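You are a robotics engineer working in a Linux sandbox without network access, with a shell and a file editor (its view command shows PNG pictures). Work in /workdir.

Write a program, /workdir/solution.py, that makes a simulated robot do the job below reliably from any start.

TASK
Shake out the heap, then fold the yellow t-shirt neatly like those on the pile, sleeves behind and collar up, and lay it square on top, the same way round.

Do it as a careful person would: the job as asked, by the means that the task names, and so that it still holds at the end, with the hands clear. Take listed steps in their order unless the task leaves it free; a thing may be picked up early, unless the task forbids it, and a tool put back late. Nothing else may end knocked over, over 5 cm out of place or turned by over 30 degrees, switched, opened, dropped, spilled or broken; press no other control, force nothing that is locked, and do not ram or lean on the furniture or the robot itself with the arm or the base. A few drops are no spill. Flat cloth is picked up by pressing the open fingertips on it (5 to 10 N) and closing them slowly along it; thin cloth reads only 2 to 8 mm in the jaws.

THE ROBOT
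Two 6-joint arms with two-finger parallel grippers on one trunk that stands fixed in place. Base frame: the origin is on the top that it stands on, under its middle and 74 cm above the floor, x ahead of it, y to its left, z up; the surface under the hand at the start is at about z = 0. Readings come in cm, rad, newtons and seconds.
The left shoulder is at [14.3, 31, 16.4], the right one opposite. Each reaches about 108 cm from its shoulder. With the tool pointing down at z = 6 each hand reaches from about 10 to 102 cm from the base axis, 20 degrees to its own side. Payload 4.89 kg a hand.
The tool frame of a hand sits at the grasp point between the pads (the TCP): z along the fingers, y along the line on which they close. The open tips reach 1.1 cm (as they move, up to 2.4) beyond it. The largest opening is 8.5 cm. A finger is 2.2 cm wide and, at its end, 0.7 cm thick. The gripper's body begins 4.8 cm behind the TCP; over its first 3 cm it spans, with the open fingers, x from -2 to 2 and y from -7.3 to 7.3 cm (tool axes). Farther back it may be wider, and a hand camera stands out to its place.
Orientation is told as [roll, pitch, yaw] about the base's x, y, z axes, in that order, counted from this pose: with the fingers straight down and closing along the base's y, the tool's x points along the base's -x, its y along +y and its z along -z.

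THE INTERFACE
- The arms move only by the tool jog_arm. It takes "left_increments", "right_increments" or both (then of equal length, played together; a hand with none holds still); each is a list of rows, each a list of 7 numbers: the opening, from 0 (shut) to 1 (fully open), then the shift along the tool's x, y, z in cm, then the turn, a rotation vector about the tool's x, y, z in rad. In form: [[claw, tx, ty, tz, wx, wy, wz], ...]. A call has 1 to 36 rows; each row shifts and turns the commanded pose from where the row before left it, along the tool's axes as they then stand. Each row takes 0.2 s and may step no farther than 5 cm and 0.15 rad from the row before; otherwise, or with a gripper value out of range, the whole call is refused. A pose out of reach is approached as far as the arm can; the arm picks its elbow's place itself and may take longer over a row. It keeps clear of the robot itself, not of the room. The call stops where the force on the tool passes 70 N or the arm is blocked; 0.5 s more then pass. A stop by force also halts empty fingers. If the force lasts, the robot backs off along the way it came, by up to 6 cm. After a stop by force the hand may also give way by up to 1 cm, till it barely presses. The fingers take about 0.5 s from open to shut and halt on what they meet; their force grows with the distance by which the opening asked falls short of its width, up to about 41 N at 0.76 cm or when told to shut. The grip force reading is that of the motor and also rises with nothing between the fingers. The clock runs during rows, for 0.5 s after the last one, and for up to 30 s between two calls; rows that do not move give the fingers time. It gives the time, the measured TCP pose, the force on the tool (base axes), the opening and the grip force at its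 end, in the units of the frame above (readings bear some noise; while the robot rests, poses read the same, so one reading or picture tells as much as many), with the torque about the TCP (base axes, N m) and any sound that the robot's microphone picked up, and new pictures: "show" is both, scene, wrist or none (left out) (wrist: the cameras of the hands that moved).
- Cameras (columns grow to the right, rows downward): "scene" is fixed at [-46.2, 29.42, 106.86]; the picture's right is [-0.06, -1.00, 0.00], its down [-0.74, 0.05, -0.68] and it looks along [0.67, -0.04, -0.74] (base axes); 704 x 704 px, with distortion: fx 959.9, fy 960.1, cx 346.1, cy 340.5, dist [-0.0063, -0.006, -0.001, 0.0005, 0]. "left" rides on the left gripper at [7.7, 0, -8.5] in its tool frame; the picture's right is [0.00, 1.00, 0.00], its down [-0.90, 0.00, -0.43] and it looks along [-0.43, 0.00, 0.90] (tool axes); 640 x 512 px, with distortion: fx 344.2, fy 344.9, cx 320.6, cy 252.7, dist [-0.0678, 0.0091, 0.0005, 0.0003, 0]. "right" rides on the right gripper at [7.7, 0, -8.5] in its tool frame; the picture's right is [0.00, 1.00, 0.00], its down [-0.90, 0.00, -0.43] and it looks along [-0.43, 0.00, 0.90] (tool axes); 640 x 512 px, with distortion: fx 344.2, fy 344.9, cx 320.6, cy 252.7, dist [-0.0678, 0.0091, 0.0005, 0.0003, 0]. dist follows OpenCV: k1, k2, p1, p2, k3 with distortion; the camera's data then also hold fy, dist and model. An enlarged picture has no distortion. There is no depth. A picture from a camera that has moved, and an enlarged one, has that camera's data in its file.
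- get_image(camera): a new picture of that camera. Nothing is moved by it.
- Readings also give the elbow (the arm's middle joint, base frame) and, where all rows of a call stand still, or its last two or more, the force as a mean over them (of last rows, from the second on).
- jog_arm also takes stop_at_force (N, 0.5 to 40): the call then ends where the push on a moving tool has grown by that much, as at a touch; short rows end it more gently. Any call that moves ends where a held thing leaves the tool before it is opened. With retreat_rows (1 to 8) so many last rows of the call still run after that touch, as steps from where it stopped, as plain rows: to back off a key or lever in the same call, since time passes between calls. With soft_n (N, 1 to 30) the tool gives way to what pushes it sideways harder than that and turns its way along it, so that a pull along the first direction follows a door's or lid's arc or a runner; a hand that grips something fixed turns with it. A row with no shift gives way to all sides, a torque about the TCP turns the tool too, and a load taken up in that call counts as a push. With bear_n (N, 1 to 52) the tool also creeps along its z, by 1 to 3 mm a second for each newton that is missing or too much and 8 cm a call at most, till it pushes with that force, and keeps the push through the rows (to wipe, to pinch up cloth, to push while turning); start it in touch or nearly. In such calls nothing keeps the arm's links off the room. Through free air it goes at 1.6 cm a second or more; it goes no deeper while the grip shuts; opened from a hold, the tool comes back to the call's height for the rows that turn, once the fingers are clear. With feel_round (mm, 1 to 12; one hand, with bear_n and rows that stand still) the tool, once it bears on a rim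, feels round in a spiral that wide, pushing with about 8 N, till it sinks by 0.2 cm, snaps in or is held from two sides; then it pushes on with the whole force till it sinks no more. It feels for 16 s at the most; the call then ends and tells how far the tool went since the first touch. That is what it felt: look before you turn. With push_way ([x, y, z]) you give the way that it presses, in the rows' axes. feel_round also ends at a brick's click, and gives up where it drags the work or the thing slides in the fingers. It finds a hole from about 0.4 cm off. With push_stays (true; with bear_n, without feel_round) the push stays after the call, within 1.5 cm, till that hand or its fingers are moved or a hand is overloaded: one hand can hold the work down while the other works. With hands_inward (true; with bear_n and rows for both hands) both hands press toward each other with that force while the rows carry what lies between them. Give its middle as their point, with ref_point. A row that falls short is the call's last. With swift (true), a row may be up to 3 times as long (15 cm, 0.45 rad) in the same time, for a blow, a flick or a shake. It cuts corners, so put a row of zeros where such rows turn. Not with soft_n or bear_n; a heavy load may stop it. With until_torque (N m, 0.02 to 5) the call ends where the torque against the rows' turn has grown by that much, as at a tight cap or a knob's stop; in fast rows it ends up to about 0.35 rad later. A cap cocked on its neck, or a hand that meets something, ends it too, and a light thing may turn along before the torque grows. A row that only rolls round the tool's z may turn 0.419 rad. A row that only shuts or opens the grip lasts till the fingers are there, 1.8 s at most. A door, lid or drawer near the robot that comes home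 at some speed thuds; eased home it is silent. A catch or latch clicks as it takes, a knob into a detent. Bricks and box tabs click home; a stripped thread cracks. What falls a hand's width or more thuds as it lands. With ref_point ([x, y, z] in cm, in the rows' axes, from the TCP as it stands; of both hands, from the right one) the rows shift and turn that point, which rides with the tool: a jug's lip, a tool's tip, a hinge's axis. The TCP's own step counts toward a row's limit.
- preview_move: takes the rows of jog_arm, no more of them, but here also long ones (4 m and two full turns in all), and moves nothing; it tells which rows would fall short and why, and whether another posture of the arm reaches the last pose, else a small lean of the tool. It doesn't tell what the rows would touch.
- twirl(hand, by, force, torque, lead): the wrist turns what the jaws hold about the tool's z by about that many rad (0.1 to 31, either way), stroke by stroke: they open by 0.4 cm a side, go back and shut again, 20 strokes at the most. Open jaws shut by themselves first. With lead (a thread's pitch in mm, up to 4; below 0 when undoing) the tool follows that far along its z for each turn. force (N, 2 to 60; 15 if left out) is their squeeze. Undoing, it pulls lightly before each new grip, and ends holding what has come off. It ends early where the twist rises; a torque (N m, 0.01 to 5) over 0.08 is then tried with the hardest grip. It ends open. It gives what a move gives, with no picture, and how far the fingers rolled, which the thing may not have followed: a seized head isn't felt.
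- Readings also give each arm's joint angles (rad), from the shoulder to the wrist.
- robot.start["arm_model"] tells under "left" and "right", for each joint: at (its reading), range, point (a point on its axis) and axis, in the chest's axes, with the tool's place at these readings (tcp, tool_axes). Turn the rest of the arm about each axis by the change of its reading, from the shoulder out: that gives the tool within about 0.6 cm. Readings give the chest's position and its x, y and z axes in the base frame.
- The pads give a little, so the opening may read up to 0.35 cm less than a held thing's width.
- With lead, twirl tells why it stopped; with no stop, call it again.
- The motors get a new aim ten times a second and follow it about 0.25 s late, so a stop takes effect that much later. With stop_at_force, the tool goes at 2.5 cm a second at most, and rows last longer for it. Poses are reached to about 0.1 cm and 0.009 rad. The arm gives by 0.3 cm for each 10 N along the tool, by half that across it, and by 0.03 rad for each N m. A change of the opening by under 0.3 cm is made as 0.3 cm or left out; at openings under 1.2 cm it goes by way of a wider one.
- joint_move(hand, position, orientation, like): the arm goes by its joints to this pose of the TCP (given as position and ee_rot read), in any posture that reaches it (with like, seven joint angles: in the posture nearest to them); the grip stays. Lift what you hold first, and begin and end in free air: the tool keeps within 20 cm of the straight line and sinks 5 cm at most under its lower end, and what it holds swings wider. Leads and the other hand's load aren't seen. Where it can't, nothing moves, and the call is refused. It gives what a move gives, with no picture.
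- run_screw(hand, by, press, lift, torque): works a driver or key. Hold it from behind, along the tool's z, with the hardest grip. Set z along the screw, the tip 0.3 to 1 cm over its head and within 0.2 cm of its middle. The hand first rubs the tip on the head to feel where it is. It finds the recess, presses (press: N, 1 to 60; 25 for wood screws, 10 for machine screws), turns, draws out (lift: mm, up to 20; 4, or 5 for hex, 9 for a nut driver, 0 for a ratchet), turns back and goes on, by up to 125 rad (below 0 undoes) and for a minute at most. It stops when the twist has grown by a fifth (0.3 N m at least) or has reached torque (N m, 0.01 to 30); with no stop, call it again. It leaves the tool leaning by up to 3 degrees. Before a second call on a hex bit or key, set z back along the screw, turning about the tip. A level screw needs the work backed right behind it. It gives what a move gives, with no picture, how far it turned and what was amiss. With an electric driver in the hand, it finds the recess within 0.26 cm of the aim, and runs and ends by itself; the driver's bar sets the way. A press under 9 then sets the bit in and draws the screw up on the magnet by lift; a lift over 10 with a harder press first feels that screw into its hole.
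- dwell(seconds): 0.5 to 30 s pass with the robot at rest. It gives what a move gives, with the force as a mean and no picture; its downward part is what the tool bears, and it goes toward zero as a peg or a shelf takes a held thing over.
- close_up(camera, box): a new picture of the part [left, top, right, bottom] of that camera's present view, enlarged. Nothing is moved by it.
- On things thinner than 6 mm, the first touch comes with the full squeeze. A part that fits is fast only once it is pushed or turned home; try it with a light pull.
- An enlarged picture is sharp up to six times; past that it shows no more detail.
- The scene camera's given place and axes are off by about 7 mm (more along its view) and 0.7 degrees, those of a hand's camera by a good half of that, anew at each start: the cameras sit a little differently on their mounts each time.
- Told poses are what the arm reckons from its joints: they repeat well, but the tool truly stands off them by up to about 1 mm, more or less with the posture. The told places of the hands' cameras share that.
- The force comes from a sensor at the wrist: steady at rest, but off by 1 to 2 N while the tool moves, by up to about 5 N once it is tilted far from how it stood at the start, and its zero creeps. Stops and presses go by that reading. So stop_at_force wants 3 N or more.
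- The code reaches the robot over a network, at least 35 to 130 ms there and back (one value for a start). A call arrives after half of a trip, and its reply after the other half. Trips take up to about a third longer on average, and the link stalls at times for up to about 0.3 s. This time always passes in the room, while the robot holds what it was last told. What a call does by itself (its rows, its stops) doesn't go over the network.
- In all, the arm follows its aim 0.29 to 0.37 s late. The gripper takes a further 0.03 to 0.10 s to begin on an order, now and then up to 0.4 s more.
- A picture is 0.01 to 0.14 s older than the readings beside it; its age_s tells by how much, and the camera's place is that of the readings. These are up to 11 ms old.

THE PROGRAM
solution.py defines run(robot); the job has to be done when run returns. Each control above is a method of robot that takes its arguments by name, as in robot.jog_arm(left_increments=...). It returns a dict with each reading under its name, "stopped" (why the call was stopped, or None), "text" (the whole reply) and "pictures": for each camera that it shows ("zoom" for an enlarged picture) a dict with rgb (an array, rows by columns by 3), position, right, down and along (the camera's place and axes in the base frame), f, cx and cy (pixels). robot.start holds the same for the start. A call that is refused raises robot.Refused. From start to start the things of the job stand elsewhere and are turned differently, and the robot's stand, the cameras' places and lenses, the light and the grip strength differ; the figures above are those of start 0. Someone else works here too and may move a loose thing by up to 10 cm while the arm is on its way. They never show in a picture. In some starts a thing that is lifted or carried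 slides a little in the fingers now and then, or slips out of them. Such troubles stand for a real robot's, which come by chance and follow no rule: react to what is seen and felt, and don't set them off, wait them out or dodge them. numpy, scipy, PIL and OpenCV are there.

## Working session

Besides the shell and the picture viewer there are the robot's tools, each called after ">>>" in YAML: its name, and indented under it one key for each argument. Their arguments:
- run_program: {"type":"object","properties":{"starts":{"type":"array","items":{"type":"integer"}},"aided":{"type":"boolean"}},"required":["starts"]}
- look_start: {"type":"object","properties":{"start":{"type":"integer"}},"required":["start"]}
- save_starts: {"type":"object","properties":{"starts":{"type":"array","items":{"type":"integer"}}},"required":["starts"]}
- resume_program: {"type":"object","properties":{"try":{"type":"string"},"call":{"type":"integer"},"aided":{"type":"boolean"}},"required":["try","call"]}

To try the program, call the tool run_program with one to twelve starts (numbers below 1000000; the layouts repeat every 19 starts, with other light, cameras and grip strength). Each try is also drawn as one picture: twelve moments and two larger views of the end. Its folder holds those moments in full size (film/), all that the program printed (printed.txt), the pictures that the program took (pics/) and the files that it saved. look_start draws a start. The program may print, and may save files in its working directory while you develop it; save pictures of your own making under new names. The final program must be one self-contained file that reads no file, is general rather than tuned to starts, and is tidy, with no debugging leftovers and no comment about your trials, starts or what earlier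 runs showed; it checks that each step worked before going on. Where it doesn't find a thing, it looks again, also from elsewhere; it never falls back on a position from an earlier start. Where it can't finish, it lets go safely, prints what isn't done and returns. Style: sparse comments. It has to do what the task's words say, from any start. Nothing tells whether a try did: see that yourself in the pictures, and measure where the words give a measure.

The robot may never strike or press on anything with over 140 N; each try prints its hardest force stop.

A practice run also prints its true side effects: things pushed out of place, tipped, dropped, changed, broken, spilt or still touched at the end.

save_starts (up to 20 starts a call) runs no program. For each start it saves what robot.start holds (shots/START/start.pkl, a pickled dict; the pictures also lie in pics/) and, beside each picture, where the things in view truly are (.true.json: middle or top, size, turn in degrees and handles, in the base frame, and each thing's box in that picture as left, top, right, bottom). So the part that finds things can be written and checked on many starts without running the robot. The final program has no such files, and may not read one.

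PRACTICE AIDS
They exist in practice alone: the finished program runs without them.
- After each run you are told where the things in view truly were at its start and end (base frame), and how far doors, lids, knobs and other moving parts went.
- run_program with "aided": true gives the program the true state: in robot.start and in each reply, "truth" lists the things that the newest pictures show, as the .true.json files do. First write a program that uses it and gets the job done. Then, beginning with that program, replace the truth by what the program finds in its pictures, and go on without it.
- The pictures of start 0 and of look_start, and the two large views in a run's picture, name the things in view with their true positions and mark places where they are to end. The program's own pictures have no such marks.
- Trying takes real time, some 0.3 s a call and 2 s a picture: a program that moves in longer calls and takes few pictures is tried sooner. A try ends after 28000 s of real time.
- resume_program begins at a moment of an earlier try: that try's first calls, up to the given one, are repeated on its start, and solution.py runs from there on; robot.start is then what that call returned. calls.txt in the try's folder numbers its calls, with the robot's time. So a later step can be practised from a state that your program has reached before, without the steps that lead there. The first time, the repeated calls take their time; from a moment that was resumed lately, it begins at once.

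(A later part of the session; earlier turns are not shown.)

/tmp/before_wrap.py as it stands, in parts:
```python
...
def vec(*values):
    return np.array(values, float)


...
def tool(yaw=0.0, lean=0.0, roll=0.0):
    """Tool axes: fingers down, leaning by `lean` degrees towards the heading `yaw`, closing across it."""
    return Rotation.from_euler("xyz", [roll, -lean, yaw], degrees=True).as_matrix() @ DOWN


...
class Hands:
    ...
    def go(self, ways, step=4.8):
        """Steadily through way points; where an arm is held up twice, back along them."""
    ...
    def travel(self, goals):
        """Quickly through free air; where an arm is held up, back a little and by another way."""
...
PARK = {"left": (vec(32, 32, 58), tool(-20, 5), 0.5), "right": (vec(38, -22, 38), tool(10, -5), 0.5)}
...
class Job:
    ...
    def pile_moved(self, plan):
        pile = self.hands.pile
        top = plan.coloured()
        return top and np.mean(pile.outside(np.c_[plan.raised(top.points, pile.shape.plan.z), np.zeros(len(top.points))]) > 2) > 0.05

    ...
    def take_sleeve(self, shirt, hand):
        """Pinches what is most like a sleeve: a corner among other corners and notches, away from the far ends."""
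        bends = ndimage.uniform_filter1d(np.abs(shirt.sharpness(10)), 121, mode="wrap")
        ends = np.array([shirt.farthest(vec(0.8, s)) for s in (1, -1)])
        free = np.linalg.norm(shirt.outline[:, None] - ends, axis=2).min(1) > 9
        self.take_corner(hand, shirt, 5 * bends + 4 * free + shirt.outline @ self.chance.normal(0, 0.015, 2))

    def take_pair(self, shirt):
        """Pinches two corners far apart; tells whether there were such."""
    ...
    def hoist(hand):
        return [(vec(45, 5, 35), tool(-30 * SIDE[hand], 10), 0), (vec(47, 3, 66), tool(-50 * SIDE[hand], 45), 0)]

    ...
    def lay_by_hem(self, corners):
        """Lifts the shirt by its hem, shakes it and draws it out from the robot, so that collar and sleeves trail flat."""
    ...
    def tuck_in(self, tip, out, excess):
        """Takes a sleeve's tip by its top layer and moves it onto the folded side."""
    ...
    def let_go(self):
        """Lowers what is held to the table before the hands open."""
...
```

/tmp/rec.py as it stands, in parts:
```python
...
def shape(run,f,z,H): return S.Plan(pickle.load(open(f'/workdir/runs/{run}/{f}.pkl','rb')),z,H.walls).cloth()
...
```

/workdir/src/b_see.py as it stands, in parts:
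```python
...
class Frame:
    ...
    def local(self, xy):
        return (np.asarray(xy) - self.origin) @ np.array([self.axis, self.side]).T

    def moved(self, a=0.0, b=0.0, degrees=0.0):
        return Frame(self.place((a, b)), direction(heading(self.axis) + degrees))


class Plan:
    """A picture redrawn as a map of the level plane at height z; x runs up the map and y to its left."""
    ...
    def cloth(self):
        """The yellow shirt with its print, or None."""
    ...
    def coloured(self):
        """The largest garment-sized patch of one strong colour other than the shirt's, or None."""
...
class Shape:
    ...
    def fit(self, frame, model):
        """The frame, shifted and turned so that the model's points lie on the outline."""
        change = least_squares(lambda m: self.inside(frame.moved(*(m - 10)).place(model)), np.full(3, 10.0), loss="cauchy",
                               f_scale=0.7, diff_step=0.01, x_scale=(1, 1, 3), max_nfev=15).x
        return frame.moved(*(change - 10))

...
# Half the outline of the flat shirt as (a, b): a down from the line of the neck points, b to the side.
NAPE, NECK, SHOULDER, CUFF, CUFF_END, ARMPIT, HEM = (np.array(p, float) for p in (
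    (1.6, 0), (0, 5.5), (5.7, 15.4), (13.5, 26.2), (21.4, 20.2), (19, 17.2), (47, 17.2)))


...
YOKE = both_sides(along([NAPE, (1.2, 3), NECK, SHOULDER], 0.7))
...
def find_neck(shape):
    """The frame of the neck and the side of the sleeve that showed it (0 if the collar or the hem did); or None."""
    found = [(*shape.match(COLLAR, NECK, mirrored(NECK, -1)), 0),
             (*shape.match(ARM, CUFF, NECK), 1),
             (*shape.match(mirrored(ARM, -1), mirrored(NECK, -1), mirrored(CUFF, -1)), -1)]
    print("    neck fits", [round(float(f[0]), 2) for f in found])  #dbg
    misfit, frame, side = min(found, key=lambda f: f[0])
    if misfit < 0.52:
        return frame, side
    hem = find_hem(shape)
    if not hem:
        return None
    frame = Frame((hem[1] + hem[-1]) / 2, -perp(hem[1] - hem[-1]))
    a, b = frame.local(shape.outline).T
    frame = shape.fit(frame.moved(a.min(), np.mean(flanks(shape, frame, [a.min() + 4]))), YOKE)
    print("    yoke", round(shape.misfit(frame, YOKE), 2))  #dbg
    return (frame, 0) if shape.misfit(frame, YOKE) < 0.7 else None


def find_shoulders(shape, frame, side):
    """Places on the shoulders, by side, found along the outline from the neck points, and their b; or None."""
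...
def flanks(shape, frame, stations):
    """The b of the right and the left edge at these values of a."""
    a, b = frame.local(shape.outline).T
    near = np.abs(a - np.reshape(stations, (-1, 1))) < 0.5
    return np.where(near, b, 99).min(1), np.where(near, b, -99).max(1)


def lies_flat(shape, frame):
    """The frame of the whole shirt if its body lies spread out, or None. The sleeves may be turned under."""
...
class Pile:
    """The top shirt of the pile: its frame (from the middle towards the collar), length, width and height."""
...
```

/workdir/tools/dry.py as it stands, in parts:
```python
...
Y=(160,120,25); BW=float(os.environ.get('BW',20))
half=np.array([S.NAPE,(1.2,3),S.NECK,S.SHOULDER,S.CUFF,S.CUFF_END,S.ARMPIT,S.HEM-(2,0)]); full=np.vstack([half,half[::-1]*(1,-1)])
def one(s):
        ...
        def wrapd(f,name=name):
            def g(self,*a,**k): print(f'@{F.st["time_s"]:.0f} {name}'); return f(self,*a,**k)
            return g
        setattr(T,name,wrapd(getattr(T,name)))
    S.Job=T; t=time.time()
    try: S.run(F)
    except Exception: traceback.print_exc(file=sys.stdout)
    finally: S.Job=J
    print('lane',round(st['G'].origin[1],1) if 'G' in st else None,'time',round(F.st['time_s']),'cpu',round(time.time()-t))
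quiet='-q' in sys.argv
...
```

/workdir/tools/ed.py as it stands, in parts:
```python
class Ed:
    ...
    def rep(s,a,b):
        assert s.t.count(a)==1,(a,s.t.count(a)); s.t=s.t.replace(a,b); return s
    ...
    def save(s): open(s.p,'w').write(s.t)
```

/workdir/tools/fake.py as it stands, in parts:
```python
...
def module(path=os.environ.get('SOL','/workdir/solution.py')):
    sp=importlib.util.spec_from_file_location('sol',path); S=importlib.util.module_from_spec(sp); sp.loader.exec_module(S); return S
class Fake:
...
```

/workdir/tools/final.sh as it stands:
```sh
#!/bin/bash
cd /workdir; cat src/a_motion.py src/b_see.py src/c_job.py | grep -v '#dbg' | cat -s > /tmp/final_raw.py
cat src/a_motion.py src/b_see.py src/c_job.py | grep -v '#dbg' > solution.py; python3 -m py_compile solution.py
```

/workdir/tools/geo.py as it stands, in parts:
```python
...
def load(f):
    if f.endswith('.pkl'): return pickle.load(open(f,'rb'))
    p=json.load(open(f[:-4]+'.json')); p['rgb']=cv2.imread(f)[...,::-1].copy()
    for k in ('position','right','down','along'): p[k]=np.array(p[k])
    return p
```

```bash
cd /workdir && python - <<'EOF'
import sys; sys.path.insert(0,'tools')
from ed import Ed
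e=Ed('b_see.py')
e.rep('''    a, b = frame.local(shape.outline).T
    frame = shape.fit(frame.moved(a.min(), np.mean(flanks(shape, frame, [a.min() + 4]))), YOKE)
''','''    top = frame.local(shape.outline)[:, 0].min()
    frame = shape.fit(frame.moved(top, np.mean(flanks(shape, frame, [top + 4]))), YOKE)
''')
e.rep('''NAPE, NECK, SHOULDER, CUFF, CUFF_END, ARMPIT, HEM = (np.array(p, float) for p in (
    (1.6, 0), (0, 5.5), (5.7, 15.4), (13.5, 26.2), (21.4, 20.2), (19, 17.2), (47, 17.2)))
''','''NAPE, NECK, SHOULDER = vec(1.6, 0), vec(0, 5.5), vec(5.7, 15.4)
CUFF, CUFF_END, HEM = vec(13.5, 26.2), vec(21.4, 20.2), vec(47, 17.2)
''')
e.save()
t=open('tools/dry.py').read()
t=t.replace("S.ARMPIT","(19,17.2)").replace("    print('lane',","    if os.environ.get('DUMP'): pickle.dump([[v for h in S.HANDS for v in (*l[h+'_position'],*l[h+'_ee_rot'],l[h+'_width'])] for l in F.log],open(os.environ['DUMP']+str(s),'wb'))\n    print('lane',")
open('tools/dry.py','w').write(t)
EOF
tools/final.sh; python /tmp/unused.py
(SOL=/tmp/before_wrap.py DUMP=/tmp/dA python tools/dry.py -q 0 7 12 16 > /tmp/a.txt 2>&1 & DUMP=/tmp/dB python tools/dry.py -q 0 7 12 16 > /tmp/b.txt 2>&1; wait); cat /tmp/b.txt
python - <<'EOF'
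import pickle,numpy as np
for s in (0,7,12,16):
    a,b=[np.array(pickle.load(open(f'/tmp/d{k}{s}','rb'))) for k in 'AB']
    print(s,a.shape,b.shape,a.shape==b.shape and np.abs(a-b).max())
EOF
cat > /tmp/rare.py <<'EOF'
import sys,glob,pickle,os; sys.path.insert(0,'/workdir/tools')
from fake import *
S=module(); os.chdir('/tmp/fk')
pic=pickle.load(open('/workdir/runs/038_start93/v01_pile.pkl','rb'))
out=[]
def fresh(walls=(64.2,54.8),lane=18.5):
    F=Fake(S,17); J=S.Job(F); H=J.hands; H.walls=np.array(walls); H.pile=S.Pile(S.Plan(pic,5.8,H.walls).coloured()); J.lane=lane
    H.travel({"left":(S.vec(42,lane-1,50),S.tool(0,-14),1.0),"right":S.PARK["right"]}); return F,J,H
def done(tag,F,f):
    try: r=f()
    except S.Trouble as t: r=str(t)
    a=np.array([[v for h in S.HANDS for v in (*l[h+'_position'],*l[h+'_ee_rot'],l[h+'_width'])] for l in F.log]); print(tag,str(r)[:40],a.shape,np.abs(a).sum().round(3))
for walls,lane in (((64.2,54.8),18.5),((64.2,65),24)):
    F,J,H=fresh(walls,lane); done('hem',F,lambda:J.lay_by_hem({1:S.vec(58,lane+17),-1:S.vec(58,lane-17)}))
    for s in (1,-1):
        F,J,H=fresh(walls,lane); done('tuck',F,lambda:J.tuck_in(S.vec(12,lane+12*s),S.vec(0,s),2.5))
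for f in sorted(glob.glob('/workdir/runs/038_start9[38]/v*_look.pkl')):
    p=pickle.load(open(f,'rb')); sh=S.Plan(p,.6,p['walls']).cloth()
    n=S.find_neck(sh) if sh.area>600 else None
    print(f[-24:],n and (n[0].origin.round(3),n[1]), n and bool(S.find_shoulders(sh,*n)), n and bool(S.lies_flat(sh,n[0])))
    F,J,H=fresh(); print('  moved',bool(J.pile_moved(sh.plan))); done('  sleeve',F,lambda:(J.take_sleeve(sh,'left'),H.go({'left':J.hoist('left')}),J.let_go()))
    F,J,H=fresh(); done('  pair',F,lambda:J.take_pair(sh))
EOF
(SOL=/tmp/before_wrap.py python /tmp/rare.py > /tmp/a.txt 2>&1 & python /tmp/rare.py > /tmp/b.txt 2>&1; wait); diff /tmp/a.txt /tmp/b.txt && echo same; head -30 /tmp/b.txt
```

```text
===== 0
@140 check_stack The yellow shirt lies folded on the pile.
@140 check_stack lane 24.0 time 144 cpu 10
===== 7
@139 check_stack The yellow shirt lies folded on the pile.
@139 check_stack lane 18.5 time 142 cpu 10
===== 12
@138 check_stack The yellow shirt lies folded on the pile.
@138 check_stack lane 18.5 time 142 cpu 9
===== 16
@139 check_stack The yellow shirt lies folded on the pile.
@139 check_stack lane 18.5 time 142 cpu 8
0 (69, 14) (69, 14) 0.0
7 (70, 14) (70, 14) 0.0
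12 (69, 14) (69, 14) 0.0
16 (69, 14) (69, 14) 0.0
same
hem None (8, 14) 1484.16
tuck no clear way for the arms (1, 14) 220.756
tuck None (6, 14) 911.814
hem None (8, 14) 1565.107
tuck None (6, 14) 1002.977
tuck None (6, 14) 947.228
038_start93/v05_look.pkl (array([37.963, 21.326]), -1) True False
  moved False
  sleeve (None, None, None) (8, 14) 1425.091
  pair True (4, 14) 750.06
038_start93/v06_look.pkl (array([10.885, 18.448]), 0) True True
  moved False
  sleeve (None, None, None) (8, 14) 1346.334
  pair True (4, 14) 603.258
038_start93/v07_look.pkl (array([14.273, 18.854]), 0) True True
  moved False
  sleeve (None, None, None) (8, 14) 1369.296
  pair True (4, 14) 644.371
038_start93/v08_look.pkl None None None
  moved False
  sleeve (None, None, None) (8, 14) 1388.802
  pair True (4, 14) 638.712
038_start93/v09_look.pkl None None None
  moved False
  sleeve (None, None, None) (8, 14) 1388.505
  pair True (4, 14) 630.493
038_start93/v10_look.pkl None None None
  moved False
  sleeve (None, None, None) (8, 14) 1389.265
  pair True (4, 14) 625.824
```

```bash
cd /workdir && cat src/a_motion.py src/b_see.py src/dbg.py src/c_job.py > /tmp/dev.py && cat > /tmp/tuck.py <<'EOF'
import sys,glob,pickle,os; sys.path.insert(0,'/workdir/tools')
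from fake import *
S=module(); os.chdir('/tmp/fk'); S.note=lambda *a:None
pic=pickle.load(open('/workdir/runs/038_start93/v01_pile.pkl','rb'))
def fresh(walls=(64.2,54.8),lane=18.5):
    F=Fake(S,17); J=S.Job(F); H=J.hands; H.walls=np.array(walls); H.pile=S.Pile(S.Plan(pic,5.8,H.walls).coloured()); J.lane=lane
    H.travel({"left":(S.vec(42,lane-1,50),S.tool(0,-14),1.0),"right":S.PARK["right"]}); return F,J,H
for walls,lane in (((64.2,54.8),18.5),((64.2,55.5),19.3),((64.2,65),18.5),((64.2,65),24)):
  for x in (20,23,26,29):
    for s in (1,-1):
        F,J,H=fresh(walls,lane); print(walls,lane,x,s,end=' ')
        try: J.tuck_in(S.vec(x,lane+12*s),S.vec(0,s),2.5)
        except S.Trouble as t: print('  TROUBLE',t)
EOF
SOL=/tmp/dev.py python /tmp/tuck.py; grep -n "side .* bulge [123]" -A6 runs/038_start{92,98,99}/printed.txt | cut -c1-200 | grep -v choose
```

```text
(64.2, 54.8) 18.5 20 1     choose: room 4.2 cost 1.7
(64.2, 54.8) 18.5 20 -1     choose: room 2.2 cost 1.1
(64.2, 54.8) 18.5 23 1     choose: room 4.7 cost 1.7
(64.2, 54.8) 18.5 23 -1     choose: room 1.9 cost 1.1
(64.2, 54.8) 18.5 26 1     choose: room 2.2 cost 1.1
(64.2, 54.8) 18.5 26 -1     choose: room 2.3 cost 0.3
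(64.2, 54.8) 18.5 29 1     choose: room 1.0 cost 1.0
(64.2, 54.8) 18.5 29 -1     choose: room 3.9 cost 0.3
(64.2, 55.5) 19.3 20 1     choose: room 3.8 cost 1.7
(64.2, 55.5) 19.3 20 -1     choose: room 2.1 cost 1.1
(64.2, 55.5) 19.3 23 1     choose: room 4.4 cost 1.7
(64.2, 55.5) 19.3 23 -1     choose: room 1.0 cost 0.9
  tight 1.0 (1.0, 'left', 'wall', 'el', 4)
(64.2, 55.5) 19.3 26 1     choose: room 2.6 cost 1.1
(64.2, 55.5) 19.3 26 -1     choose: room 3.0 cost 0.3
(64.2, 55.5) 19.3 29 1     choose: room 3.6 cost 1.1
(64.2, 55.5) 19.3 29 -1     choose: room 4.6 cost 0.3
(64.2, 65) 18.5 20 1     choose: room 1.4 cost 1.1
(64.2, 65) 18.5 20 -1     choose: room 2.7 cost 0.3
(64.2, 65) 18.5 23 1     choose: room 2.1 cost 1.1
(64.2, 65) 18.5 23 -1     choose: room 3.4 cost 0.3
(64.2, 65) 18.5 26 1     choose: room 2.9 cost 1.1
(64.2, 65) 18.5 26 -1     choose: room 4.2 cost 0.3
(64.2, 65) 18.5 29 1     choose: room 1.0 cost 1.0
(64.2, 65) 18.5 29 -1     choose: room 4.9 cost 0.3
(64.2, 65) 24 20 1     choose: room 1.5 cost 1.7
(64.2, 65) 24 20 -1     choose: room 1.7 cost 1.1
(64.2, 65) 24 23 1     choose: room 2.1 cost 1.7
(64.2, 65) 24 23 -1     choose: room 1.5 cost 0.3
(64.2, 65) 24 26 1     choose: room 2.9 cost 1.7
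(64.2, 65) 24 26 -1     choose: room 2.3 cost 0.3
(64.2, 65) 24 29 1     choose: room 1.8 cost 1.1
(64.2, 65) 24 29 -1     choose: room 3.3 cost 0.3
runs/038_start92/printed.txt:44:    side 1 edge [-0.4 -0.5  1.6 -1.  -1.  -0.7 -0.8 -0.7 -0.7 -0.8 -0.9 -0.9 -1. ] bulge 2.5 hem 47.7 [11.6 18.5] 0.7
runs/038_start92/printed.txt-46-[1593|150] pinched l[22.8, 25.9, 3.2] F[-1.2, -0.7, 5.2] w0.28 r[38.0, -22.0, 38.1] F[0.3, -0.1, 0.0] w4.31
runs/038_start92/printed.txt-47-[1614|152] carried l[22.6, 18.7, 5.6] F[-0.3, 0.4, -1.0] w0.28 r[38.0, -22.0, 38.1] F[0.5, 0.0, -0.2] w4.31
runs/038_start92/printed.txt-48-  v09_look area 750
runs/038_start92/printed.txt-49-    side 1 edge [-2.3 -2.3 -2.2 -2.1 -1.7 -1.4 -1.3 -1.2 -1.1 -1.  -0.9 -1.  -1. ] bulge -0.2 hem 47.7 [11.6 18.5] 0.7
--
runs/038_start98/printed.txt:94:    side -1 edge [-0.4 -0.2  2.6  1.5  0.5 -0.2 -0.1  0.   0.   0.1  0.1 -0.  -0.1] bulge 3.0 hem 48.7 [10.5 18.8] -3.4
runs/038_start98/printed.txt-96-[4601|378] pinched l[23.4, 9.6, 3.0] F[0.0, 0.1, 4.5] w0.28 r[37.9, -21.8, 38.1] F[0.5, 0.0, 0.0] w4.28
runs/038_start98/printed.txt-97-[4617|379] carried l[23.4, 16.6, 5.7] F[0.4, -0.3, 0.3] w0.24 r[37.9, -21.8, 38.1] F[0.3, 0.2, -0.3] w4.28
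runs/038_start98/printed.txt-98-  v17_look area 1189
runs/038_start98/printed.txt-99-    side -1 edge [-2.3 -2.1 -2.1 -2.  -2.  -1.4 -0.9 -0.6 -0.3 -0.2 -0.1  0.1  0.2] bulge -0.8 hem 48.5 [10.5 18.8] -3.4
--
runs/038_start99/printed.txt:44:    side 1 edge [-0.7 -0.7  1.  -0.9 -1.  -0.9 -0.8 -0.9 -0.9 -0.9 -1.1 -1.3 -1.3] bulge 1.9 hem 47.3 [11.4 18.6] -1.8
runs/038_start99/printed.txt-46-[1737|146] pinched l[24.9, 24.6, 3.2] F[0.0, 1.0, 4.6] w0.16 r[38.2, -22.0, 38.0] F[-0.5, 0.0, -0.2] w4.21
runs/038_start99/printed.txt-47-[1767|148] carried l[24.3, 17.9, 5.6] F[-0.1, 0.0, 0.5] w0.16 r[38.2, -22.0, 38.0] F[-0.9, 0.2, -0.5] w4.21
runs/038_start99/printed.txt-48-  v09_look area 749
runs/038_start99/printed.txt-49-    side 1 edge [-0.7 -0.7 -0.8 -0.9 -1.  -0.9 -0.8 -0.8 -0.9 -0.9 -1.1 -1.3 -1.3] bulge 0.2 hem 47.2 [11.4 18.6] -1.8
```

```bash
cd /workdir && grep -n "#" solution.py | cut -c1-170; grep -n "print(\|open(\|pickle\|truth" solution.py; python - <<'EOF'
import re
t=open('/workdir/solution.py').read()
print([t[:m.start()].count('\n') for m in re.finditer(r'\n\n\n\n',t)])
EOF
sed -n '/^SIDE/,/^class Grip/p' solution.py; tail -75 solution.py; cp solution.py /tmp/solution_039.py; rm -rf /tmp/src_039; cp -r src /tmp/src_039
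```

```text
87:# ---------------------------------------------------------------- arm model
92:    # base, shoulder, upper arm, elbow, forearm, three wrist links, palm, camera, sensor box, knuckles, fingertips
94:    # The room that the robot keeps between the hand's parts and the arm's base, and between them and the forearm.
96:    # The room that it keeps between each part and the other arm.
162:# ---------------------------------------------------------------- moving
205:            # Shoulder and upper arm also keep off what is laid on the pile.
385:# ---------------------------------------------------------------- seeing
588:# ---------------------------------------------------------------- the shirt and the pile
590:# Half the outline of the flat shirt as (a, b): a down from the line of the neck points, b to the side.
637:    # A shoulder close to the far edge may lie under its sleeve; then both are taken nearer to the neck.
686:    RIM = 0.5  # the rounded, shaded edge that the colour patch leaves out
718:# ---------------------------------------------------------------- the job
721:PATIENCE = 1000  # seconds after which no new effort is begun
722:HALF_SPAN = 7.2  # half the distance between the hands on the folded shirt
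766:    # ------------------------------------------------------------ looking
869:    # ------------------------------------------------------------ gripping
980:    # ------------------------------------------------------------ shaking out
1095:            # The opened fingers brush outward, which lays the gripped corners flat.
1121:                # Which hand holds which sleeve decides the face that comes to lie up.
1143:    # ------------------------------------------------------------ folding
1164:                # The opened fingers brush on, which lays the gripped edge flat.
1177:        # A sleeve that is turned far under would reach out beyond a wide crease.
1230:            # The tool is rolled so that its outer finger runs on the table and scoops up all layers.
1238:        # The stiff layers take up some length in the fold and in a bend ahead of the fingers.
1261:    # ------------------------------------------------------------ stacking
1283:            # The outer finger slides under the fold like a wedge, so that no layer is gathered up alone.
1305:            # With a slant the left hand draws harder. Cloth leaves the jaws straight, so a hand pointing back stays short.
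1349:    # ------------------------------------------------------------ the whole job
1374:    # An outline that lacks an expected part gives an empty selection, hence the last two.
1380:            print("The yellow shirt lies folded on the pile.")
1384:            print("Setback:", trouble)
1389:    print("Not done: the shirt is not folded neatly on the pile, because", reasons[-1])
[]
SIDE = {"left": 1, "right": -1}
PATIENCE = 1000  # seconds after which no new effort is begun
HALF_SPAN = 7.2  # half the distance between the hands on the folded shirt
PARK = {"left": (vec(32, 32, 58), tool(-20, 5), 0.5), "right": (vec(38, -22, 38), tool(10, -5), 0.5)}


class Grip:
                break
        steps = ((front + 3.5, 20.5, 0.2), (front - 0.5, 19, 0.35), (front - 4.5, 17.5, 0.5), (front / 2 - 3, 14.7, 0.68),
                 (-1.5, 12, 0.85), (rear + 2.5, 7, 1), (rear, 3.2, 1))
        options = {}
        for h, s in SIDE.items():
            options[h] = []
            for twist, (lean, way) in product((0, -20, 20), [(0, 0), *product((18, 35, 50), range(-180, 180, 20))]):
                R = tipped(over_fold(pile.frame.moved(degrees=twist), s, 0), direction(way), lean)
                poses = [pose(s, a, z, turned(H.axes(h), R, u)) for a, z, u in steps]
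                poses += [pose(s, rear + a, z, R, 0.3) for a, z in ((0, 3.2), (-1, 7.5), (1.5, 14))]
                options[h].append((abs(twist) / 25 + lean / 30, poses, None))
        ways = self.plan(options)[0]
        self.carry(ways, 3)
        H.load = 4.5
        H.go({h: [(H.position(h) + vec(7, 7, 14), None, 1.0)] for h in HANDS})

    def check_stack(self):
        H, pile = self.hands, self.hands.pile
        H.travel({"left": PARK["left"]})
        shirt = self.view(self.aim(["right"], pile.frame.origin, pile.top + 45), pile.top + 1.5).cloth()
        if not shirt:
            raise Trouble("the shirt is not on the pile")
        seen = np.percentile(pile.frame.local(shirt.outline), [1, 99], axis=0)
        off = seen - np.outer((-0.5, 0.5), (pile.length, pile.width))
        if np.abs(off).max() > 2.5 or (np.abs(off[1] - off[0]) > (3, 2.5)).any():
            raise Trouble("the shirt does not lie square on the pile")
        stations = np.linspace(seen[0, 0] + 2, seen[1, 0] - 3, 20)
        sides = np.abs(flanks(shirt, pile.frame, stations))
        bulge = max(np.max(side - np.polyval(theilslopes(side, stations)[:2], stations)) for side in sides)
        if bulge > 1.5 or shirt.area < 0.8 * np.prod(seen[1] - seen[0]):
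            raise Trouble("something sticks out of the folded shirt")
        if len(shirt.blots) < 12 * Plan.SCALE ** 2:
            raise Trouble("the shirt does not lie front up on the pile")

    # ------------------------------------------------------------ the whole job

    def let_go(self):
        """Lowers what is held to the table before the hands open."""
        H = self.hands
        high = [h for h in HANDS if H.holds(h) and H.position(h)[2] > 12]
        if high:
            with suppress(Trouble):
                H.go({h: [(vec(46, *H.position(h)[1:]),), (vec(48, H.position(h)[1], 8),)] for h in high})
        self.withdraw()

    def attempt(self, keep_hold, anew):
        H = self.hands
        H.load = 0.0
        holders = [h for h in HANDS if H.holds(h)]
        if holders and keep_hold:
            self.shake_out(holders[0])
        else:
            self.let_go()
        shirt, frame = self.fold_sides(*self.spread(self.look() if H.pile else self.survey(), anew))
        self.stack(self.fold_up(shirt, frame), frame)
        self.check_stack()


def run(robot):
    # An outline that lacks an expected part gives an empty selection, hence the last two.
    troubles = (Trouble, robot.Refused, ValueError, IndexError)
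    job, reasons = Job(robot), [None, ""]
    for _ in range(8):
        try:
            job.attempt("slipped" in reasons[-1], reasons[-1] == reasons[-2])
            print("The yellow shirt lies folded on the pile.")
            return
        except troubles as trouble:
            reasons.append(str(trouble))
            print("Setback:", trouble)
            if job.hands.now["time_s"] > PATIENCE:
                break
    with suppress(*troubles):
        job.let_go()
    print("Not done: the shirt is not folded neatly on the pile, because", reasons[-1])
```

>>> run_program:
  starts: [100,101,102,103,104,105,106,107,108,109,110,111]
  aided: false

```text
start 100: the program ran to its end; ended at 401 s after 168 calls; force stops 0; side effects: none; picture: runs/039_start100/film.png
truly, at the start (base frame, cm): yellow t-shirt middle [28.8, 28.5, 3.5], its own corners (two of the hem, then the upper outer ends) [[20.7, 28.9, 0.2], [28.3, 30.8, 0.1], [30.5, 18.7, 0.1], [22.6, 35.7, 0.3]], the middle of its top edge [38.1, 23.4, 0.2], 17% lying open; folded blue t-shirt middle [20.5, -13.8, 5.2], turned -76.0 degrees; folded red t-shirt middle [21.1, -13.9, 3.1], turned -74.0 degrees; folded grey t-shirt middle [21.6, -13.1, 1.0], turned -77.0 degrees
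truly, at the end (base frame, cm): yellow t-shirt middle [20.3, -13.6, 7.3], its own corners (two of the hem, then the upper outer ends) [[25.6, -3.1, 6.8], [29.8, -18.0, 7.4], [24.8, -14.1, 7.6], [27.1, -8.5, 6.3]], the middle of its top edge [33.3, -11.3, 4.5], 34% lying open
Setback: the controller broke the call off; the robot may have moved
Setback: the shirt slipped out of a hand
Setback: the shirt does not lie square on the pile
Setback: the arms cannot reach there
Setback: the arms cannot reach there
Setback: the arms cannot reach there
Setback: the arms cannot reach there
Setback: the arms cannot reach there
Not done: the shirt is not folded neatly on the pile, because the arms cannot reach there

start 101: the program ran to its end; ended at 190 s after 83 calls; force stops 0; side effects: none; picture: runs/039_start101/film.png
truly, at the start (base frame, cm): yellow t-shirt middle [27.6, 27.3, 3.5], its own corners (two of the hem, then the upper outer ends) [[19.6, 26.7, 0.2], [26.9, 29.5, 0.1], [30.6, 17.8, 0.1], [20.7, 33.8, 0.3]], the middle of its top edge [37.5, 23.4, 0.2], 17% lying open; folded blue t-shirt middle [18.9, -14.4, 5.2], turned -91.0 degrees; folded red t-shirt middle [19.2, -15.1, 3.1], turned -90.0 degrees; folded grey t-shirt middle [19.7, -14.7, 1.0], turned -93.0 degrees
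truly, at the end (base frame, cm): yellow t-shirt middle [17.6, -14.5, 7.8], its own corners (two of the hem, then the upper outer ends) [[28.9, -9.3, 8.3], [28.4, -16.9, 7.4], [16.0, -14.4, 7.2], [17.5, -6.4, 6.9]], the middle of its top edge [30.3, -14.2, 6.6], 26% lying open; folded blue t-shirt middle [18.9, -14.4, 5.2], turned -91.0 degrees; folded red t-shirt middle [19.2, -15.1, 3.1], turned -90.0 degrees; folded grey t-shirt middle [19.7, -14.7, 1.0], turned -93.0 degrees
The yellow shirt lies folded on the pile.

start 102: the program ran to its end; ended at 196 s after 83 calls; force stops 0; side effects: none; picture: runs/039_start102/film.png
truly, at the start (base frame, cm): yellow t-shirt middle [28.7, 20.2, 3.5], its own corners (two of the hem, then the upper outer ends) [[20.9, 22.0, 0.2], [28.7, 22.5, 0.1], [28.6, 10.2, 0.1], [24.1, 28.4, 0.3]], the middle of its top edge [36.9, 13.4, 0.2], 17% lying open
truly, at the end (base frame, cm): yellow t-shirt middle [14.6, -21.6, 7.6], its own corners (two of the hem, then the upper outer ends) [[22.7, -16.3, 7.0], [24.5, -26.2, 6.9], [19.0, -27.8, 7.9], [19.9, -14.2, 7.6]], the middle of its top edge [27.2, -25.1, 5.4], 29% lying open; folded blue t-shirt middle [15.0, -21.4, 5.2], turned -97.0 degrees; folded red t-shirt middle [15.2, -22.5, 3.1], turned -96.0 degrees; folded grey t-shirt middle [15.8, -22.2, 1.0], turned -98.0 degrees
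The yellow shirt lies folded on the pile.

start 103: the program ran to its end; ended at 204 s after 83 calls; force stops 0; side effects: none; picture: runs/039_start103/film.png
truly, at the start (base frame, cm): yellow t-shirt middle [26.0, 28.6, 3.5], its own corners (two of the hem, then the upper outer ends) [[18.2, 30.8, 0.2], [26.0, 30.9, 0.1], [25.4, 18.6, 0.1], [21.7, 37.0, 0.3]], the middle of its top edge [33.9, 21.5, 0.2], 17% lying open; folded blue t-shirt middle [22.2, -19.1, 5.2], turned -75.0 degrees; folded red t-shirt middle [22.9, -19.2, 3.1], turned -74.0 degrees; folded grey t-shirt middle [23.3, -18.4, 1.0], turned -76.0 degrees
truly, at the end (base frame, cm): yellow t-shirt middle [21.7, -19.9, 7.6], its own corners (two of the hem, then the upper outer ends) [[29.9, -13.3, 6.4], [32.7, -22.1, 7.6], [24.5, -28.0, 7.8], [22.8, -11.1, 8.0]], the middle of its top edge [34.6, -16.8, 5.6], 28% lying open; folded blue t-shirt middle [22.2, -19.1, 5.2], turned -75.0 degrees; folded red t-shirt middle [22.9, -19.2, 3.1], turned -74.0 degrees; folded grey t-shirt middle [23.3, -18.4, 1.0], turned -76.0 degrees
The yellow shirt lies folded on the pile.

start 104: the program ran to its end; ended at 185 s after 83 calls; force stops 0; side effects: none; picture: runs/039_start104/film.png
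truly, at the start (base frame, cm): yellow t-shirt middle [26.6, 27.2, 3.5], its own corners (two of the hem, then the upper outer ends) [[19.3, 30.6, 0.2], [27.0, 29.5, 0.1], [24.4, 17.4, 0.1], [23.7, 36.2, 0.3]], the middle of its top edge [33.2, 18.9, 0.2], 17% lying open; folded blue t-shirt middle [14.5, -20.3, 5.2], turned -95.0 degrees
truly, at the end (base frame, cm): yellow t-shirt middle [13.9, -21.0, 7.6], its own corners (two of the hem, then the upper outer ends) [[21.3, -17.9, 6.4], [23.3, -25.2, 7.3], [13.5, -31.4, 6.6], [20.3, -14.8, 7.4]], the middle of its top edge [27.2, -23.6, 5.2], 30% lying open; folded blue t-shirt middle [14.5, -20.3, 5.2], turned -95.0 degrees; folded red t-shirt middle [14.6, -21.3, 3.1], turned -93.0 degrees; folded grey t-shirt middle [15.2, -20.9, 1.0], turned -96.0 degrees
The yellow shirt lies folded on the pile.

start 105: the program ran to its end; ended at 877 s after 347 calls; force stops 0; side effects: none; picture: runs/039_start105/film.png
truly, at the start (base frame, cm): yellow t-shirt middle [30.4, 20.0, 3.5], its own corners (two of the hem, then the upper outer ends) [[22.8, 17.1, 0.2], [29.1, 21.9, 0.1], [35.9, 11.6, 0.1], [21.9, 24.2, 0.3]], the middle of its top edge [41.0, 18.9, 0.2], 17% lying open
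truly, at the end (base frame, cm): yellow t-shirt middle [24.2, -23.1, 7.7], its own corners (two of the hem, then the upper outer ends) [[34.0, -21.3, 8.0], [32.4, -28.5, 7.4], [21.9, -29.6, 7.1], [26.4, -24.6, 6.7]], the middle of its top edge [37.0, -26.5, 5.6], 28% lying open; folded blue t-shirt middle [24.9, -22.9, 5.2], turned -99.0 degrees; folded red t-shirt middle [25.0, -24.2, 3.1], turned -98.0 degrees; folded grey t-shirt middle [25.7, -23.9, 1.0], turned -101.0 degrees
Setback: an arm was held up
Setback: a side did not fold over neatly
The yellow shirt lies folded on the pile.

start 106: the program ran to its end; ended at 190 s after 83 calls; force stops 0; side effects: none; picture: runs/039_start106/film.png
truly, at the start (base frame, cm): yellow t-shirt middle [23.6, 17.2, 3.5], its own corners (two of the hem, then the upper outer ends) [[15.8, 19.3, 0.2], [23.6, 19.5, 0.1], [23.1, 7.2, 0.1], [19.2, 25.6, 0.3]], the middle of its top edge [31.5, 10.2, 0.2], 18% lying open
truly, at the end (base frame, cm): yellow t-shirt middle [29.7, -27.2, 7.8], its own corners (two of the hem, then the upper outer ends) [[40.3, -26.6, 7.9], [38.9, -32.0, 8.1], [30.3, -37.4, 6.7], [34.7, -18.6, 6.3]], the middle of its top edge [42.1, -28.0, 6.4], 27% lying open; folded blue t-shirt middle [30.9, -27.8, 5.2], turned -96.0 degrees; folded red t-shirt middle [31.1, -28.9, 3.1], turned -95.0 degrees; folded grey t-shirt middle [31.7, -28.6, 1.0], turned -98.0 degrees
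The yellow shirt lies folded on the pile.

start 107: the program ran to its end; ended at 193 s after 83 calls; force stops 0; side effects: none; picture: runs/039_start107/film.png
truly, at the start (base frame, cm): yellow t-shirt middle [26.9, 17.0, 3.5], its own corners (two of the hem, then the upper outer ends) [[19.0, 18.5, 0.2], [26.8, 19.3, 0.1], [27.2, 7.0, 0.1], [21.9, 25.0, 0.3]], the middle of its top edge [35.3, 10.5, 0.2], 17% lying open; folded blue t-shirt middle [29.8, -22.2, 5.2], turned -59.0 degrees; folded red t-shirt middle [30.4, -22.7, 3.1], turned -58.0 degrees; folded grey t-shirt middle [30.6, -21.9, 1.0], turned -60.0 degrees
truly, at the end (base frame, cm): yellow t-shirt middle [30.2, -22.1, 7.6], its own corners (two of the hem, then the upper outer ends) [[36.0, -13.5, 7.6], [40.9, -19.9, 6.7], [38.3, -28.6, 7.5], [25.7, -16.1, 7.3]], the middle of its top edge [40.5, -15.3, 5.0], 29% lying open; folded blue t-shirt middle [29.8, -22.2, 5.2], turned -59.0 degrees; folded red t-shirt middle [30.4, -22.7, 3.1], turned -58.0 degrees; folded grey t-shirt middle [30.6, -21.9, 1.0], turned -60.0 degrees
The yellow shirt lies folded on the pile.

start 108: the program ran to its end; ended at 197 s after 82 calls; force stops 0; side effects: none; picture: runs/039_start108/film.png
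truly, at the start (base frame, cm): yellow t-shirt middle [27.3, 17.5, 3.5], its own corners (two of the hem, then the upper outer ends) [[19.3, 17.4, 0.2], [26.7, 19.7, 0.1], [29.5, 7.7, 0.1], [20.8, 24.4, 0.3]], the middle of its top edge [36.9, 12.8, 0.2], 18% lying open; folded blue t-shirt middle [31.5, -23.2, 5.2], turned -86.0 degrees; folded red t-shirt middle [32.2, -23.5, 3.1], turned -85.0 degrees; folded grey t-shirt middle [32.7, -23.1, 1.0], turned -88.0 degrees
truly, at the end (base frame, cm): yellow t-shirt middle [32.1, -22.8, 7.4], its own corners (two of the hem, then the upper outer ends) [[42.1, -12.2, 3.7], [42.6, -29.0, 6.9], [34.4, -28.5, 7.1], [38.4, -22.1, 6.7]], the middle of its top edge [44.2, -21.9, 5.2], 30% lying open; folded blue t-shirt middle [31.5, -23.2, 5.2], turned -86.0 degrees; folded red t-shirt middle [32.2, -23.5, 3.1], turned -85.0 degrees; folded grey t-shirt middle [32.7, -23.1, 1.0], turned -88.0 degrees
The yellow shirt lies folded on the pile.

start 109: the program ran to its end; ended at 201 s after 84 calls; force stops 0; side effects: none; picture: runs/039_start109/film.png
truly, at the start (base frame, cm): yellow t-shirt middle [30.5, 26.7, 3.5], its own corners (two of the hem, then the upper outer ends) [[22.4, 27.7, 0.2], [30.2, 29.0, 0.1], [31.4, 16.7, 0.1], [24.9, 34.4, 0.3]], the middle of its top edge [39.3, 20.8, 0.2], 17% lying open
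truly, at the end (base frame, cm): yellow t-shirt middle [13.7, -20.6, 7.7], its own corners (two of the hem, then the upper outer ends) [[25.0, -19.3, 7.4], [24.8, -25.4, 7.3], [12.5, -28.5, 8.2], [20.7, -18.9, 7.8]], the middle of its top edge [25.6, -23.6, 7.3], 27% lying open; folded blue t-shirt middle [14.9, -19.7, 5.2], turned -96.0 degrees; folded red t-shirt middle [15.0, -20.8, 3.1], turned -95.0 degrees; folded grey t-shirt middle [15.6, -20.4, 1.0], turned -97.0 degrees
The yellow shirt lies folded on the pile.

start 110: the program ran to its end; ended at 206 s after 83 calls; force stops 0; side effects: none; picture: runs/039_start110/film.png
truly, at the start (base frame, cm): yellow t-shirt middle [30.9, 34.9, 3.5], its own corners (two of the hem, then the upper outer ends) [[22.9, 34.9, 0.2], [30.4, 37.1, 0.1], [33.0, 25.1, 0.1], [24.6, 41.9, 0.3]], the middle of its top edge [40.4, 30.1, 0.2], 17% lying open; folded blue t-shirt middle [27.5, -25.4, 5.2], turned -69.0 degrees; folded red t-shirt middle [28.1, -25.9, 3.1], turned -68.0 degrees; folded grey t-shirt middle [28.5, -24.9, 1.0], turned -71.0 degrees
truly, at the end (base frame, cm): yellow t-shirt middle [26.1, -26.5, 7.7], its own corners (two of the hem, then the upper outer ends) [[35.5, -20.7, 6.8], [36.0, -27.4, 8.4], [30.2, -31.1, 8.1], [23.7, -19.0, 7.2]], the middle of its top edge [37.9, -22.2, 6.5], 26% lying open; folded blue t-shirt middle [27.5, -25.4, 5.2], turned -69.0 degrees; folded red t-shirt middle [28.1, -25.9, 3.1], turned -68.0 degrees; folded grey t-shirt middle [28.5, -24.9, 1.0], turned -71.0 degrees
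The yellow shirt lies folded on the pile.

start 111: the program ran to its end; ended at 199 s after 83 calls; force stops 0; side effects: none; picture: runs/039_start111/film.png
truly, at the start (base frame, cm): yellow t-shirt middle [30.7, 36.9, 3.5], its own corners (two of the hem, then the upper outer ends) [[22.7, 38.3, 0.2], [30.5, 39.2, 0.1], [31.2, 26.9, 0.1], [25.5, 44.9, 0.3]], the middle of its top edge [39.3, 30.7, 0.2], 17% lying open; folded blue t-shirt middle [21.5, -21.6, 5.2], turned -94.0 degrees
truly, at the end (base frame, cm): yellow t-shirt middle [20.8, -21.5, 7.9], its own corners (two of the hem, then the upper outer ends) [[32.9, -19.3, 6.6], [30.9, -26.1, 7.4], [21.8, -24.3, 7.5], [25.5, -14.0, 6.6]], the middle of its top edge [32.7, -22.7, 6.7], 25% lying open; folded blue t-shirt middle [21.5, -21.6, 5.2], turned -94.0 degrees; folded red t-shirt middle [21.7, -22.5, 3.1], turned -93.0 degrees; folded grey t-shirt middle [22.3, -22.1, 1.0], turned -96.0 degrees
The yellow shirt lies folded on the pile.
```

```bash
cd /workdir; cat runs/039_start100/calls.txt | cut -c1-170 | head -175; ls runs/039_start100/pics | grep png | tr '\n' ' '
```

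```text
1 2.7 s jog_arm
2 2.8 s get_image
3 5.0 s jog_arm
4 5.2 s get_image
5 6.9 s jog_arm
6 7.0 s get_image
7 8.9 s jog_arm
8 11.4 s jog_arm
9 11.6 s get_image
10 13.3 s jog_arm
11 15.4 s jog_arm
12 19.9 s jog_arm
13 21.7 s jog_arm
14 26.3 s jog_arm
15 27.5 s jog_arm
16 29.1 s jog_arm
17 30.9 s jog_arm
18 31.0 s get_image
19 33.0 s jog_arm
20 34.3 s jog_arm
21 38.3 s jog_arm
22 42.4 s jog_arm
23 44.1 s jog_arm
24 48.7 s jog_arm
25 50.1 s jog_arm
26 50.3 s get_image
27 52.4 s jog_arm
28 53.8 s jog_arm
29 63.6 s jog_arm
30 66.6 s jog_arm
31 71.0 s jog_arm
32 72.8 s jog_arm
33 76.8 s jog_arm
34 78.0 s jog_arm
35 79.6 s jog_arm
36 81.6 s jog_arm
37 81.7 s get_image
38 84.9 s jog_arm
39 86.3 s jog_arm
40 100.1 s jog_arm
41 101.7 s jog_arm
42 104.3 s jog_arm
43 104.4 s get_image
44 107.6 s jog_arm
45 109.0 s jog_arm
46 117.9 s jog_arm
47 121.2 s jog_arm
48 123.0 s jog_arm
49 127.7 s jog_arm
50 129.9 s jog_arm
51 131.9 s jog_arm
52 132.0 s get_image
53 134.6 s jog_arm
54 136.0 s jog_arm
55 145.8 s jog_arm
56 149.3 s jog_arm
57 152.9 s jog_arm
58 157.8 s jog_arm
59 159.5 s jog_arm
60 164.4 s jog_arm
61 165.9 s jog_arm
62 166.0 s get_image
63 167.8 s jog_arm
64 170.0 s jog_arm
65 178.6 s jog_arm
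66 183.4 s jog_arm
67 185.2 s jog_arm
68 189.8 s jog_arm
69 191.9 s jog_arm
70 192.0 s get_image
71 193.9 s jog_arm
72 195.3 s jog_arm
73 204.4 s jog_arm
74 209.5 s jog_arm
75 211.2 s jog_arm
76 216.1 s jog_arm
77 218.4 s jog_arm
78 218.5 s get_image
79 220.7 s jog_arm
80 223.0 s jog_arm
81 232.2 s jog_arm
82 236.5 s jog_arm
83 240.2 s jog_arm
84 242.0 s jog_arm
85 246.2 s jog_arm
86 247.5 s jog_arm
87 249.0 s jog_arm
88 251.0 s jog_arm
89 251.1 s get_image
90 254.3 s jog_arm
91 255.7 s jog_arm
92 265.1 s jog_arm
93 268.3 s jog_arm
94 270.1 s jog_arm
95 274.8 s jog_arm
96 277.0 s jog_arm
97 279.1 s jog_arm
98 279.2 s get_image
99 283.5 s jog_arm
100 284.9 s jog_arm
101 288.3 s jog_arm
102 291.3 s jog_arm
103 293.6 s jog_arm
104 296.3 s jog_arm
105 298.1 s jog_arm
106 298.2 s get_image
107 302.5 s jog_arm
108 303.9 s jog_arm
109 311.9 s jog_arm
110 315.6 s jog_arm
111 317.8 s jog_arm
112 319.9 s jog_arm
113 320.0 s get_image
114 322.2 s jog_arm
115 323.6 s jog_arm
116 329.0 s jog_arm
117 332.8 s jog_arm
118 334.8 s jog_arm
119 336.8 s jog_arm
120 336.9 s get_image
121 338.4 s jog_arm
122 338.5 s get_image
123 340.8 s jog_arm
124 342.2 s jog_arm
125 351.4 s jog_arm
126 354.5 s jog_arm
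127 358.1 s jog_arm
128 358.2 s get_image
129 358.4 s get_image
130 362.9 s jog_arm
131 365.1 s jog_arm
132 366.7 s jog_arm
133 368.5 s jog_arm
134 370.8 s jog_arm
135 370.9 s get_image
136 372.9 s jog_arm
137 373.2 s get_image
138 374.5 s jog_arm
139 374.6 s get_image
140 375.9 s jog_arm
141 376.1 s get_image
142 377.8 s jog_arm
143 377.9 s get_image
144 379.6 s jog_arm
145 379.7 s get_image
146 381.2 s jog_arm
147 381.4 s get_image
148 383.3 s jog_arm
149 383.4 s get_image
150 385.7 s jog_arm
151 385.9 s get_image
152 387.2 s jog_arm
153 387.3 s get_image
154 389.3 s jog_arm
155 389.4 s get_image
156 391.0 s jog_arm
157 391.1 s get_image
158 392.4 s jog_arm
159 392.6 s get_image
160 394.6 s jog_arm
161 394.7 s get_image
162 397.0 s jog_arm
163 397.2 s get_image
164 398.6 s jog_arm
165 398.8 s get_image
166 400.8 s jog_arm
167 400.9 s get_image
000_left.png 000_right.png 000_scene.png 002_left.png 005_right.png 007_right.png 011_left.png 022_left.png 034_right.png 048_left.png 058_left.png 069_left.png 082_left.png 093_right.png 103_left.png 116_left.png 127_left.png 136_left.png 144_left.png 152_left.png 154_right.png 161_left.png 162_right.png 169_right.png 171_left.png 173_left.png 175_right.png 177_left.png 179_left.png 181_left.png 183_right.png 185_left.png 187_left.png 189_right.png 192_left.png 194_left.png 196_right.png 198_left.png 200_left.png 202_right.png 
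```

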